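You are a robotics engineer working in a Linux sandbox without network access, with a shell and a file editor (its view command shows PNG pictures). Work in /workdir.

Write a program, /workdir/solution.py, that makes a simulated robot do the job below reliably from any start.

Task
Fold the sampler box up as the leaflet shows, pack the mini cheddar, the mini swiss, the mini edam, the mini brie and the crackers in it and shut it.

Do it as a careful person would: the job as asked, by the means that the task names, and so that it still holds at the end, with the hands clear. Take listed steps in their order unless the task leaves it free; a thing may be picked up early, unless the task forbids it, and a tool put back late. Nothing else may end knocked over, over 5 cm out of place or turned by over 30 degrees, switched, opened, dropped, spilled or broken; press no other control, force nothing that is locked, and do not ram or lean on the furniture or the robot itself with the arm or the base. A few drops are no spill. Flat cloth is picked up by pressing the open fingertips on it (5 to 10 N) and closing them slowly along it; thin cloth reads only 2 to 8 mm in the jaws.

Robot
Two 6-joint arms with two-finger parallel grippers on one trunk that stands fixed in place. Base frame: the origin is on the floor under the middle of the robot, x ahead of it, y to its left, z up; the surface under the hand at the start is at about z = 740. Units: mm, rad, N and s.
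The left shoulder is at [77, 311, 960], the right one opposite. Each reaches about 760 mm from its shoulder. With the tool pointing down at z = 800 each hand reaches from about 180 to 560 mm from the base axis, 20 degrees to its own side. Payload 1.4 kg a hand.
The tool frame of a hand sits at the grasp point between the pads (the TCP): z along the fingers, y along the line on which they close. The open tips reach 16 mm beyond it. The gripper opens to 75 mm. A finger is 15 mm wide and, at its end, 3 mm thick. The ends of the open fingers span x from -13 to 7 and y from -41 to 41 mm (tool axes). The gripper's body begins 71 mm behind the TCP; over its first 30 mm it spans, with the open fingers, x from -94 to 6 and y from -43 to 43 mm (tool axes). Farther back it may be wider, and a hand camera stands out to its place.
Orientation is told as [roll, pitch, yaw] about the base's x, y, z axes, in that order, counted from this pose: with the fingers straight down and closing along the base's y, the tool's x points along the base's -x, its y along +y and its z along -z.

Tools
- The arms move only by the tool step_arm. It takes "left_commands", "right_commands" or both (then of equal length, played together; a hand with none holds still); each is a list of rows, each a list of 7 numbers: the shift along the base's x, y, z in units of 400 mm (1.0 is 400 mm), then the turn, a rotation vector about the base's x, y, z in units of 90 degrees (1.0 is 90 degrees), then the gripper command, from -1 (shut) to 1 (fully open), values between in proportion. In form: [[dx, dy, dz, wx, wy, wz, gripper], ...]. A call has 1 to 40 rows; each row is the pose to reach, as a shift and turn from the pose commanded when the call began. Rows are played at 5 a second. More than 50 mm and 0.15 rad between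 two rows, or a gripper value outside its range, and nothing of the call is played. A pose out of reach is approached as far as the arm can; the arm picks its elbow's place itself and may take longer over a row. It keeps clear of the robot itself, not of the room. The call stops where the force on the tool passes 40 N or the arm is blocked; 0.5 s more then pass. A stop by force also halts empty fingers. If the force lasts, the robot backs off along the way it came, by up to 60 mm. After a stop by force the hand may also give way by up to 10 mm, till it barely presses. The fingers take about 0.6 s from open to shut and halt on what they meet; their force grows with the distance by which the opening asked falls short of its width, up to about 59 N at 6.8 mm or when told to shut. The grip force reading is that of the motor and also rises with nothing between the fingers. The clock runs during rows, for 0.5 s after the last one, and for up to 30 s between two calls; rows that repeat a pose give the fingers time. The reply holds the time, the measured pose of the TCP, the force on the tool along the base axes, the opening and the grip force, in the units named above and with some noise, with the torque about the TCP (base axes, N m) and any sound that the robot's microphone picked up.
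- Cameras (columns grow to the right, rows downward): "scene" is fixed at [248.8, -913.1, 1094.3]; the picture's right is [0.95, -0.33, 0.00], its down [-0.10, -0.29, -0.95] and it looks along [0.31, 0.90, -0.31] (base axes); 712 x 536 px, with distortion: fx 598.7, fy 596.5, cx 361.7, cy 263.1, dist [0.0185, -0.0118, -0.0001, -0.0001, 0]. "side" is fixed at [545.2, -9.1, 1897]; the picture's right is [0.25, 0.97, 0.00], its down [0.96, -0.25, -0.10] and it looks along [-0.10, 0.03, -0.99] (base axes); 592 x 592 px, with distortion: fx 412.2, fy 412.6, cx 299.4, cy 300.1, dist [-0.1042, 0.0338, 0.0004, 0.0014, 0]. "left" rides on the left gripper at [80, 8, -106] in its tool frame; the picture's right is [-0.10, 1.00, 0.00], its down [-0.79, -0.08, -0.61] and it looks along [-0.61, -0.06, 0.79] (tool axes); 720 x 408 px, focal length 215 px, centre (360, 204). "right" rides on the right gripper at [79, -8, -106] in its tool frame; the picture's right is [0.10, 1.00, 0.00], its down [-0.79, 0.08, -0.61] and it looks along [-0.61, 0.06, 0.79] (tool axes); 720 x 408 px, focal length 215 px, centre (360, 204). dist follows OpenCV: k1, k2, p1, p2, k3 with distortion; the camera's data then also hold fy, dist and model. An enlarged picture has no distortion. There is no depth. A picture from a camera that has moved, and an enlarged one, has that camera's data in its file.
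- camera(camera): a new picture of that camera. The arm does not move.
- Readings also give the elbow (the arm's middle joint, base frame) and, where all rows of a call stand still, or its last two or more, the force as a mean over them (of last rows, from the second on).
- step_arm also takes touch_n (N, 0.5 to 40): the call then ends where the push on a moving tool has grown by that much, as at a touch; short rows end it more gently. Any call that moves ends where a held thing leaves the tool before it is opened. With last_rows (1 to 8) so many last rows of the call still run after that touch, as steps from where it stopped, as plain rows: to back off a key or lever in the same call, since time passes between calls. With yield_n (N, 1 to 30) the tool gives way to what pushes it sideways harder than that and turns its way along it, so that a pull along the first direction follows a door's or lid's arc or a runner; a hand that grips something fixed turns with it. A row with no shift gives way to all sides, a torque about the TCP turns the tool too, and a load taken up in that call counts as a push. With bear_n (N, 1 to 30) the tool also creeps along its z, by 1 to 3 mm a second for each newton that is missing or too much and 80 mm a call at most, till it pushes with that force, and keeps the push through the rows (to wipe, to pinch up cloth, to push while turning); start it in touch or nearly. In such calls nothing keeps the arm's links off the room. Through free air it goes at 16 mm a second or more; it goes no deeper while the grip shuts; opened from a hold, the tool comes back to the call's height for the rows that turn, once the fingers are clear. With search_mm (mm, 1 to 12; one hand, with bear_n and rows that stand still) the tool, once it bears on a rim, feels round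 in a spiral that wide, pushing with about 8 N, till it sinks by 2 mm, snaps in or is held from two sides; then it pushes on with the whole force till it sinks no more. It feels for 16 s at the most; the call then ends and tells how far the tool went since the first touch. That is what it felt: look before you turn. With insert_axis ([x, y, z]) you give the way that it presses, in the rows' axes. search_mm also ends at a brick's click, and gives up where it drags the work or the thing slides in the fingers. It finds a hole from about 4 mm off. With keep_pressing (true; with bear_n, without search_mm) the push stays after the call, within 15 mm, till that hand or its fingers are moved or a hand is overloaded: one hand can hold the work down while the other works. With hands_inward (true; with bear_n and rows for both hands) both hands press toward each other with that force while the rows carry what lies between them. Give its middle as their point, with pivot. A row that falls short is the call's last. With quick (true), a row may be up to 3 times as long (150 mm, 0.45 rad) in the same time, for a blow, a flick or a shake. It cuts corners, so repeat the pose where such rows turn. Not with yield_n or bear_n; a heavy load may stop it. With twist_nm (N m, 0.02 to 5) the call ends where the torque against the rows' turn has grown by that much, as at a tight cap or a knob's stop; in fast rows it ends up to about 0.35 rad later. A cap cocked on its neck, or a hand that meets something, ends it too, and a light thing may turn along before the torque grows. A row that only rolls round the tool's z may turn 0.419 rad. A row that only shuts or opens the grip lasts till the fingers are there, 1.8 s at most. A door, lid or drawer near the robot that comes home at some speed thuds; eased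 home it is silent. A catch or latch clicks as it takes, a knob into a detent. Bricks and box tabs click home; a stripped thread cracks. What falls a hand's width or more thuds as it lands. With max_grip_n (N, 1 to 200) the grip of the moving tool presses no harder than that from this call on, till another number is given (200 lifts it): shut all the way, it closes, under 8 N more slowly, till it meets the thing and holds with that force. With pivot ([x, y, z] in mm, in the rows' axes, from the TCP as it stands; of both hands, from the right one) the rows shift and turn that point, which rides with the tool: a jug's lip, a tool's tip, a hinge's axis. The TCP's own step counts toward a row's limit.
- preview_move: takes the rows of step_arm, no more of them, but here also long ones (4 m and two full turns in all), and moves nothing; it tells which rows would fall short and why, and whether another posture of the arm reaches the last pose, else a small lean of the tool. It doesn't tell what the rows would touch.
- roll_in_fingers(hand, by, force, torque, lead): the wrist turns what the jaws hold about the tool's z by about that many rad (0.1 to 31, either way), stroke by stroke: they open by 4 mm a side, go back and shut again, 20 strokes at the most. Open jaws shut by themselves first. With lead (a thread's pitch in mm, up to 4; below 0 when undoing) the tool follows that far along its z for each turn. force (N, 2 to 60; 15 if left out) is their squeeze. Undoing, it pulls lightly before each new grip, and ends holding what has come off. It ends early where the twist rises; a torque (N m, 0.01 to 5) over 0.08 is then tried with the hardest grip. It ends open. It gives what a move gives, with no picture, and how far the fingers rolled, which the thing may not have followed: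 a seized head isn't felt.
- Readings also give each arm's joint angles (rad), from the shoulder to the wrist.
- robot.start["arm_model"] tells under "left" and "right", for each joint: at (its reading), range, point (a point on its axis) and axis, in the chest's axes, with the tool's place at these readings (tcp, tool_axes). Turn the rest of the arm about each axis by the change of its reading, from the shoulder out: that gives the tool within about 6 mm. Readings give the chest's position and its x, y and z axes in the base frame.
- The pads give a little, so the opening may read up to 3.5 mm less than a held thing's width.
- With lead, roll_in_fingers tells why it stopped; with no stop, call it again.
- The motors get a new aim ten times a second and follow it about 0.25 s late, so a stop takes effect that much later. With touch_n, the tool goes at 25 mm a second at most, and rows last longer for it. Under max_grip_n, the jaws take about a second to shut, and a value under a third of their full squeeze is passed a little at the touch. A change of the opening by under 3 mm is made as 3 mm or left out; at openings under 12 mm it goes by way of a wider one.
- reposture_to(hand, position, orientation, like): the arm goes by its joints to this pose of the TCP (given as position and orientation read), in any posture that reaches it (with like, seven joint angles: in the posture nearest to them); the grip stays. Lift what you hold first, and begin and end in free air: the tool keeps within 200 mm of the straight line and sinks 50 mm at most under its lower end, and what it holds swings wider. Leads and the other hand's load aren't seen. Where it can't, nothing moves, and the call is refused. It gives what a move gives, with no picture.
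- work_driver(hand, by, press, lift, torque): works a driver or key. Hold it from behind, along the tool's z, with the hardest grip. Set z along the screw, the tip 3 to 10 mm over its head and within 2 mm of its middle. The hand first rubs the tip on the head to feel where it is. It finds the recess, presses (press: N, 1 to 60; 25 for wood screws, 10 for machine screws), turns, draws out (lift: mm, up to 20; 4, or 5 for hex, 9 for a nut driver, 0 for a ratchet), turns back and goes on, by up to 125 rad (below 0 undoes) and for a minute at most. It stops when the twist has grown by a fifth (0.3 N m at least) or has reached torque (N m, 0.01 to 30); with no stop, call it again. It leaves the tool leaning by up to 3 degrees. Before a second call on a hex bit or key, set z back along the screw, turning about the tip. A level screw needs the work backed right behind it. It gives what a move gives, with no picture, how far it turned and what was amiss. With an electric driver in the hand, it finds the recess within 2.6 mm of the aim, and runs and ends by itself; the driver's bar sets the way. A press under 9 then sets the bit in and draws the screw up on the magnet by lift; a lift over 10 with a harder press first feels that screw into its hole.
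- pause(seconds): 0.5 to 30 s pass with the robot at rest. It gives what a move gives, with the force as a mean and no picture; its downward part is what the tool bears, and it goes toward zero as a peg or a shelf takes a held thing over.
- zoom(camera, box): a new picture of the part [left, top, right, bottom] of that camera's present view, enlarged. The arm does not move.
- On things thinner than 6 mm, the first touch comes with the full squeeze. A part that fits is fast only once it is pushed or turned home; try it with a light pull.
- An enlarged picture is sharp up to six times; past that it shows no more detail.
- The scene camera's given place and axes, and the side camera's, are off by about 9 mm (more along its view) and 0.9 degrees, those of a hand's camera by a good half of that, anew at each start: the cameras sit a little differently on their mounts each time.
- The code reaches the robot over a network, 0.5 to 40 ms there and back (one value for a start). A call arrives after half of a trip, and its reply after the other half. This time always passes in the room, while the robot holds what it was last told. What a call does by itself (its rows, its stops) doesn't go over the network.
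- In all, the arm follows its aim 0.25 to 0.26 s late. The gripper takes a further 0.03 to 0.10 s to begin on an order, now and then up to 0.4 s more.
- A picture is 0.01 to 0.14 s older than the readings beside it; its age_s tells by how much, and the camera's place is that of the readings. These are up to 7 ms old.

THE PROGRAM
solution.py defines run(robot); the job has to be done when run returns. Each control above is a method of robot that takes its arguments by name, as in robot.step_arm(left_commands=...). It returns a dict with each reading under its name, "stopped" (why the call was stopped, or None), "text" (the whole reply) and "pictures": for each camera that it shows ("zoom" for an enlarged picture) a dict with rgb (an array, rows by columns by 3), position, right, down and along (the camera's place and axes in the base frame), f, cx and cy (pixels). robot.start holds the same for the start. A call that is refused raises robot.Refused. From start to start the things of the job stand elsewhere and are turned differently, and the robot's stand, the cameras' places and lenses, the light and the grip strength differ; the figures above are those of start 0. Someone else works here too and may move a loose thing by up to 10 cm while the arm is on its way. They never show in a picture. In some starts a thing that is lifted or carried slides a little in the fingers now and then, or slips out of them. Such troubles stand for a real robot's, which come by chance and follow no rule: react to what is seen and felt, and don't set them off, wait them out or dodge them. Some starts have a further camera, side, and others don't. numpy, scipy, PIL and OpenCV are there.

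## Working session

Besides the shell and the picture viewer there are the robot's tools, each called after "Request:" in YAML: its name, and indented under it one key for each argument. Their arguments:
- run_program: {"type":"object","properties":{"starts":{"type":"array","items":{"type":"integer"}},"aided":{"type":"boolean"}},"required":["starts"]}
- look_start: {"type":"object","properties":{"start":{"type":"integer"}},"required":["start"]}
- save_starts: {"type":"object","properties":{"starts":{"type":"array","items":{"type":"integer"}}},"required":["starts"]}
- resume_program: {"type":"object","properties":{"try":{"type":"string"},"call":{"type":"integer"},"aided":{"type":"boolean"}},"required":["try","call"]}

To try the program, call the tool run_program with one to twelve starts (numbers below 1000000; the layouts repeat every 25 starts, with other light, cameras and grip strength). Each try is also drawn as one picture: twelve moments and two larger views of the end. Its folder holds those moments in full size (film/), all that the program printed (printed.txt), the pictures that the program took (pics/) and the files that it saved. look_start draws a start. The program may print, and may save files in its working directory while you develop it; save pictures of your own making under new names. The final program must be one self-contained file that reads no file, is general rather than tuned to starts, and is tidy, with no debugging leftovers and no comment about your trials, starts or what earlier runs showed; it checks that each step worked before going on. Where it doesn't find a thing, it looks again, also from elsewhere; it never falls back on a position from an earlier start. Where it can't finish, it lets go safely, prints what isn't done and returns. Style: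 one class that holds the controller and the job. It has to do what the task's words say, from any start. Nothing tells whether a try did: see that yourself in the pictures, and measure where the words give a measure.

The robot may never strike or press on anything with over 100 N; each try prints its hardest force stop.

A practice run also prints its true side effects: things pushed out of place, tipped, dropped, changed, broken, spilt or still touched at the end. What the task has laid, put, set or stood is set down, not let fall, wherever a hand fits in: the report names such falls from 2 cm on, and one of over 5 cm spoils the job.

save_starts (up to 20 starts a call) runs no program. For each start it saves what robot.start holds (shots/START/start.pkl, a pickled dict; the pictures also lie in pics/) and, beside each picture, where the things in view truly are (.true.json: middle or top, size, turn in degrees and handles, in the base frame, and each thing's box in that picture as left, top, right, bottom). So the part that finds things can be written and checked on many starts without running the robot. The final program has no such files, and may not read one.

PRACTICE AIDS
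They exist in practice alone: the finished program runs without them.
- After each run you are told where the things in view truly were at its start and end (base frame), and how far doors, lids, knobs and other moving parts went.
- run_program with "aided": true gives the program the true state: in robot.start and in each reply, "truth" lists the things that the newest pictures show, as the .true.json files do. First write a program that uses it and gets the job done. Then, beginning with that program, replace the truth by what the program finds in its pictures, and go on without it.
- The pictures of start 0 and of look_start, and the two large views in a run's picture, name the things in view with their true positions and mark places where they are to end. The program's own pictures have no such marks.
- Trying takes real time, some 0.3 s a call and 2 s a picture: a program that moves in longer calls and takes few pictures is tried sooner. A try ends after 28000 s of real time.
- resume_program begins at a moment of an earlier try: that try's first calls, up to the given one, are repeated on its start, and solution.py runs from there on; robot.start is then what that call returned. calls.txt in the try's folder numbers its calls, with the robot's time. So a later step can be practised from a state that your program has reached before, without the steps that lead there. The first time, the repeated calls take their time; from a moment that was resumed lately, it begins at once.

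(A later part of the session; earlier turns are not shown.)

Request:
resume_program:
  try: "105_start253"
  call: 2229
  aided: true

```text
start 253: the program ran to its end; ended at 1969 s after 347 calls; force stops 0; side effects: sampler lid is still touched; picture: runs/109_start253/film.png
truly, at the start (base frame, mm): sampler box middle [441.0, -62.0, 741.0], turned -166.0 degrees; mini cheddar middle [425.0, 234.0, 751.0], turned -41.0 degrees; sampler box inside top [441.0, -63.0, 743.0], turned -166.0 degrees; mini swiss middle [297.0, -288.0, 751.0], turned -74.0 degrees; mini edam middle [635.0, 233.0, 751.0], turned -65.0 degrees; mini brie middle [505.0, 339.0, 751.0], turned -116.0 degrees; crackers middle [574.0, -518.0, 751.0], turned -179.0 degrees; sampler box right back ear middle [353.0, -216.0, 741.0], turned to 0.0 degrees (shut 90.0, open 0.0); sampler box back wall middle [473.0, -186.0, 741.0], turned to -0.0 degrees (shut 90.0, open 0.0); sampler box right lid wing middle [395.0, -336.0, 741.0], turned to 0.0 degrees (shut 90.0, open 0.0); sampler box right side middle [322.0, -92.0, 741.0], turned to 0.0 degrees (shut 90.0, open 0.0); sampler box lid middle [503.0, -305.0, 741.0], turned to 0.0 degrees (shut 90.0, open 0.0); sampler box inner wall middle [395.0, 120.0, 741.0], turned to 0.0 degrees (shut 90.0, open 0.0); sampler box right front ear middle [290.0, 32.0, 741.0], turned to -0.0 degrees (shut 90.0, open 0.0); sampler box wall top middle [402.0, 92.0, 741.0], turned to -0.0 degrees (shut 90.0, open 0.0); sampler box front wall middle [409.0, 63.0, 741.0], turned to -0.0 degrees (shut 90.0, open 0.0)
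truly, at the end (base frame, mm): sampler box middle [416.0, 18.0, 741.0], turned -179.0 degrees; mini cheddar middle [425.0, 14.0, 754.0], turned 1.0 degrees; sampler box inside top [416.0, 17.0, 743.0], turned -179.0 degrees; mini swiss middle [374.0, 61.0, 754.0], turned -178.0 degrees; mini edam middle [455.0, 64.0, 754.0], turned 1.0 degrees; mini brie middle [454.0, -30.0, 754.0], turned 2.0 degrees; crackers middle [379.0, -36.0, 754.0], turned -177.0 degrees; sampler box lid flap middle [415.0, 107.0, 869.0], turned to 61.9 degrees (shut 90.0, open 0.0); sampler box back wall middle [418.0, -83.0, 768.0], turned to 90.3 degrees (shut 90.0, open 0.0); sampler box left back ear middle [485.0, -79.0, 769.0], turned to 89.8 degrees (shut 90.0, open 0.0); sampler box right back ear middle [350.0, -81.0, 769.0], turned to 89.8 degrees (shut 90.0, open 0.0); sampler box wall top middle [414.0, 117.0, 795.0], turned to 81.2 degrees (shut 90.0, open 0.0); sampler box lid middle [416.0, 3.0, 838.0], turned to 62.8 degrees (shut 90.0, open 0.0); sampler box inner wall middle [414.0, 113.0, 769.0], turned to 97.9 degrees (shut 90.0, open 0.0); sampler box front wall middle [414.0, 120.0, 768.0], turned to 89.5 degrees (shut 90.0, open 0.0); sampler box left lid wing middle [505.0, 17.0, 821.0], turned to 97.8 degrees (shut 90.0, open 0.0)
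truly, parts that move: sampler box right back ear turns from 90 (shut) to 0 (open) degrees: 0 at the start, 0 to 90 on the way, 89.8 at the end; sampler box back wall turns from 90 (shut) to 0 (open) degrees: -0 at the start, -0 to 90.5 on the way, 90.3 at the end; sampler box right lid wing turns from 90 (shut) to 0 (open) degrees: 0 at the start, 0 to 94.5 on the way, 94.4 at the end; sampler box right side turns from 90 (shut) to 0 (open) degrees: 0 at the start, 0 to 88.7 on the way, 88.7 at the end; sampler box lid turns from 90 (shut) to 0 (open) degrees: 0 at the start, -1.4 to 68.5 on the way, 62.8 at the end; sampler box inner wall turns from 90 (shut) to 0 (open) degrees: 0 at the start, 0 to 98.8 on the way, 97.9 at the end; sampler box right front ear turns from 90 (shut) to 0 (open) degrees: -0 at the start, -0 to 89.6 on the way, 89.6 at the end; sampler box wall top turns from 90 (shut) to 0 (open) degrees: -0 at the start, -0 to 81.6 on the way, 81.2 at the end
```

```bash
cd /workdir; cut -c1-200 runs/109_start253/log.txt | sed 's/want back=90//' | tail -n +3
```

```text
@2229 t=1767 make way to shut the lid 4.8 l3.8 alo=0,fli=1,pit=0
   -> (415,17,179) off [-4.  -3.2 -0.9] [settle 5]
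     goods: WRONG brie [-6.9 -0.4  0.8]
@2262 t=1790 shut the lid 3.1 r1.5 alo=62,fli=-1,ske=0,lea=55,pit=20 | l4.2 til=38,spi=315,ske=0 | l1.1 alo=-25,fli=1,pit=0 | r4.6 til=38,spi=180,ske=0
     2327 want back=91 lid=58 | flap=55 lid=60 box [2.  1.6 2.2] miss [-2.  -2.4  1.5] F [-1.7 -1.6 -0.2] gap 74.8/0
     2330  lid=60 | flap=55 lid=60 box [2.  1.6 2.2] miss [-3.6  1.3 -0.1] F [-0.4 -0.3 -1.2] gap 0.0/0
none -50 0
l1.1 alo=-25,fli=1,pit=0
     2383  lid=63 flap=54 | flap=56 back=90 lid=63 box [2.  1.6 2.2] miss [ 1.2 -0.1 -1.5] F [-3.7  1.   1. ] gap 47.9/0 [settle 4]
     2388  lid=64 flap=81 | flap=80 back=90 lid=64 box [2.  1.6 2.2] miss [-0.5 -1.  -0.6] F [-0.1 -2.1  2.9] gap 60.1/1
     2391  lid=66 flap=108 | back=90 flap=107 lid=66 box [2.  1.6 2.2] miss [-1.1  0.1  0.1] F [-0.5 -3.1  2.7] gap 57.4/2
l1.9 alo=0,fli=1,pit=0
     2408  lid=63 flap=54 | flap=58 back=90 lid=63 box [2.  0.6 2.2] miss [ 1.3  1.1 -1.3] F [-3.7  1.5  0.7] gap 48.4/0
     2413  lid=64 flap=81 | flap=78 back=90 lid=64 box [2.  0.6 2.2] miss [ 0.2 -0.7  0.5] F [ 0.8 -2.5  1.4] gap 60.8/0
     2418  lid=66 flap=108 | flap=104 back=90 lid=65 box [2.  0.6 2.2] miss [-0.1 -0.2  2.9] F [-0.2 -3.9  2.2] gap 58.0/1
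l2.7 alo=0,fli=1,pit=15
     2433  lid=63 flap=54 | flap=59 back=90 lid=63 box [2.  0.6 2.2] miss [ 1.3  0.2 -0.4] F [-2.1  1.8  0.9] gap 47.5/0
     2438  lid=64 flap=81 | flap=82 back=90 lid=65 box [2.  0.6 2.2] miss [-0.6 -0.3 -1.6] F [ 2.7 -3.3  1.1] gap 59.8/1
     2441  lid=66 flap=108 | flap=108 back=90 lid=65 box [2.  0.6 2.2] miss [-0.5  0.9  2. ] F [-0.3 -3.7  2. ] gap 57.1/2
l2.7 alo=25,fli=1,pit=15
     2458  lid=63 flap=54 | flap=60 back=90 lid=63 box [2.  0.6 2.2] miss [ 1.   1.3 -0.2] F [-1.7  2.1  0.8] gap 47.9/0
     2463  lid=64 flap=81 | flap=77 back=90 lid=65 box [2.  0.6 2.2] miss [-0.9 -2.9 -1.9] F [-0.4 -1.7  2.1] gap 59.8/1
     2468  lid=66 flap=108 | flap=108 back=90 lid=66 box [2.  0.6 2.2] miss [-1.   0.8  1.4] F [-0.1 -3.2  2.2] gap 57.1/2
l2.2 alo=50,fli=1,pit=15
     2485  lid=63 flap=54 | back=90 flap=61 lid=63 box [2.  0.6 2.2] miss [ 2.   0.9 -0.9] F [-2.6  2.1  1. ] gap 48.3/0
     2490  lid=64 flap=81 | back=90 flap=78 lid=65 box [2.  0.6 2.2] miss [ 0.6 -0.6 -1.1] F [ 0.6 -2.3  2.2] gap 60.6/0
     2493  lid=66 flap=108 | back=90 flap=104 lid=66 box [2.  0.6 2.2] miss [0.4 0.  2.8] F [ 0.1 -2.5  3.3] gap 57.8/1
l2.6 alo=25,fli=1,pit=22
     2510  lid=63 flap=54 | flap=61 back=90 lid=63 box [2.  0.6 2.2] miss [-0.6  1.9  0.4] F [-1.5  0.8  1.2] gap 47.7/0
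     2515  lid=64 flap=81 | flap=78 back=90 lid=65 box [2.  0.6 2.2] miss [-1.5 -1.7 -0.8] F [ 0.6 -1.7  2. ] gap 59.8/1
     2520  lid=66 flap=108 | flap=108 back=90 lid=65 box [2.  0.6 2.2] miss [-1.5  1.8  3.2] F [ 0.4 -3.1  3. ] gap 57.1/1
l1.9 alo=25,fli=1,pit=30
     2535  lid=63 flap=54 | flap=62 back=90 lid=63 box [2.  0.6 2.2] miss [ 0.4  1.8 -0.2] F [-1.8  1.9  0.7] gap 47.9/0
     2540  lid=64 flap=81 | back=90 flap=75 lid=66 box [2.  0.6 2.2] miss [ 0.1 -0.9  0.8] F [ 0.2 -0.9  1.4] gap 59.8/1
     2545  lid=66 flap=108 | flap=106 back=90 lid=68 box [2.  0.6 2.2] miss [ 0.2 -2.2 -1.1] F [ 0.1 -3.3  2.4] gap 57.1/2
l1.9 alo=0,fli=1,pit=0
     2560  lid=63 flap=54 | flap=62 back=90 lid=64 box [2.  0.6 2.2] miss [ 3.4 -3.  -1.5] F [-4.3  2.2  0.3] gap 47.5/0
     2565  lid=64 flap=81 | flap=79 back=90 lid=66 box [2.  0.6 2.2] miss [ 2.9 -1.8 -4.3] F [ 0.9 -1.7  0.6] gap 60.8/1
     2568  lid=66 flap=108 | flap=103 back=90 lid=66 box [2.  0.6 2.2] miss [ 2.8 -1.   3.7] F [ 0.2 -3.5  2.1] gap 58.0/1
END Stuck('trial over')
end t=1969 calls=2576 cpu=8 mb=266
```

```bash
cd /workdir; cat solution.py; ls; ls src dev; wc -l src/*.py
```

```text
import sys; sys.path.insert(0,'/workdir/dev')
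from lab import *
class W(Watch):
    watch=('shut','trial'); chunk=20; cams=(); names=('back','lid','flap'); span=150
    around=staticmethod(lambda s: s.spot('base',0,-30,60))
    def brace(s,stroke,last=-2):
        super().brace(stroke,last); s.n=getattr(s,'n',0)+1
        if s.n==3: s.trial(stroke)
    def trial(s,back):
        h='left'; rear='right'; braced=back.keys[-3]; s.angles.update(lid=58)
        for along,pitch in ((-50,0),(-25,0),(0,0),(0,15),(25,15),(50,15),(25,22),(25,30),(0,0)):
            s.tuck_pitches=(pitch,); o=[o for o in s.tuck_options(h,58) if o.pick['along']==along and o.pick['flip']==1]
            if not o: s.log('none',along,pitch); continue
            s.log(fs(o[0])); keys=o[0].keys
            Lab.follow(s,{h:[keys[3]]},1,3,most=4,max_grip_n=200)
            for k in keys[4:7]: s.follow({h:[k],rear:[changed(braced,push=braced.push-k.push*[1,1,0,0,0,0])]},1,3,most=4,max_grip_n=200)
            s.trim[h]=s.trim[h]*0
            Lab.follow(s,{h:[pushing(keys[5],0),keys[4],keys[3]],rear:[braced]},1,3,most=4)
        raise Stuck('trial over')
def run(robot):
    c=resume(robot,W); c.stop_after=lambda s: s.tries('shut the lid')>=1; c.go()
dev
pics
runs
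shots
solution.py
src
src_093
src_095
src_098
src_104
src_105
start0
dev:
__pycache__
band.py
build.py
cf.py
cf2.py
ck.py
core.py
crop.py
d2.py
d3.py
data.py
dry.py
e1.py
ed.py
el.py
el2.py
el3.py
el4.py
errmodel.py
errmodel2.py
exp.py
f2.py
f3.py
f4.py
feas.py
feas.txt
furn.pkl
geo.py
gp.py
guard2.pkl
handfit.py
hf.py
hf11.pkl
hf4.pkl
hf7.pkl
ident.py
ig.py
itm.pkl
itm0.py
itm1.py
itm2.py
itm3.py
itm4.py
iv.py
jc.py
job.py
lab.py
lay.py
lib.py
ll.sh
m.png
m2.png
mem.py
model.py
montage.py
mv.py
ob.py
ov.py
pack.py
par.sh
park.py
pic.py
plan.py
rect.png
rect.py
sh.py
sm.py
t1.py
t2.py
t3.py
t4.py
t5.py
t6.py
t7.py
t8.py
t_cal.py
t_core.py
t_e.py
t_edge.py
t_g4.py
t_guard.py
t_guard2.py
t_guard3.py
t_h.py
t_p.py
t_plan.py
t_s.py
t_tips.py
t_w.py
tb.py
tips.py
tk.py
tl.py
truths.py
vision.py
why.py
x_grip.py

src:
__pycache__
geometry.py
job.py
planner.py
rig.py
sight.py
strokes.py
vision.py
   461 src/geometry.py
   498 src/job.py
   195 src/planner.py
   224 src/rig.py
   200 src/sight.py
   435 src/strokes.py
   496 src/vision.py
  2509 total
```

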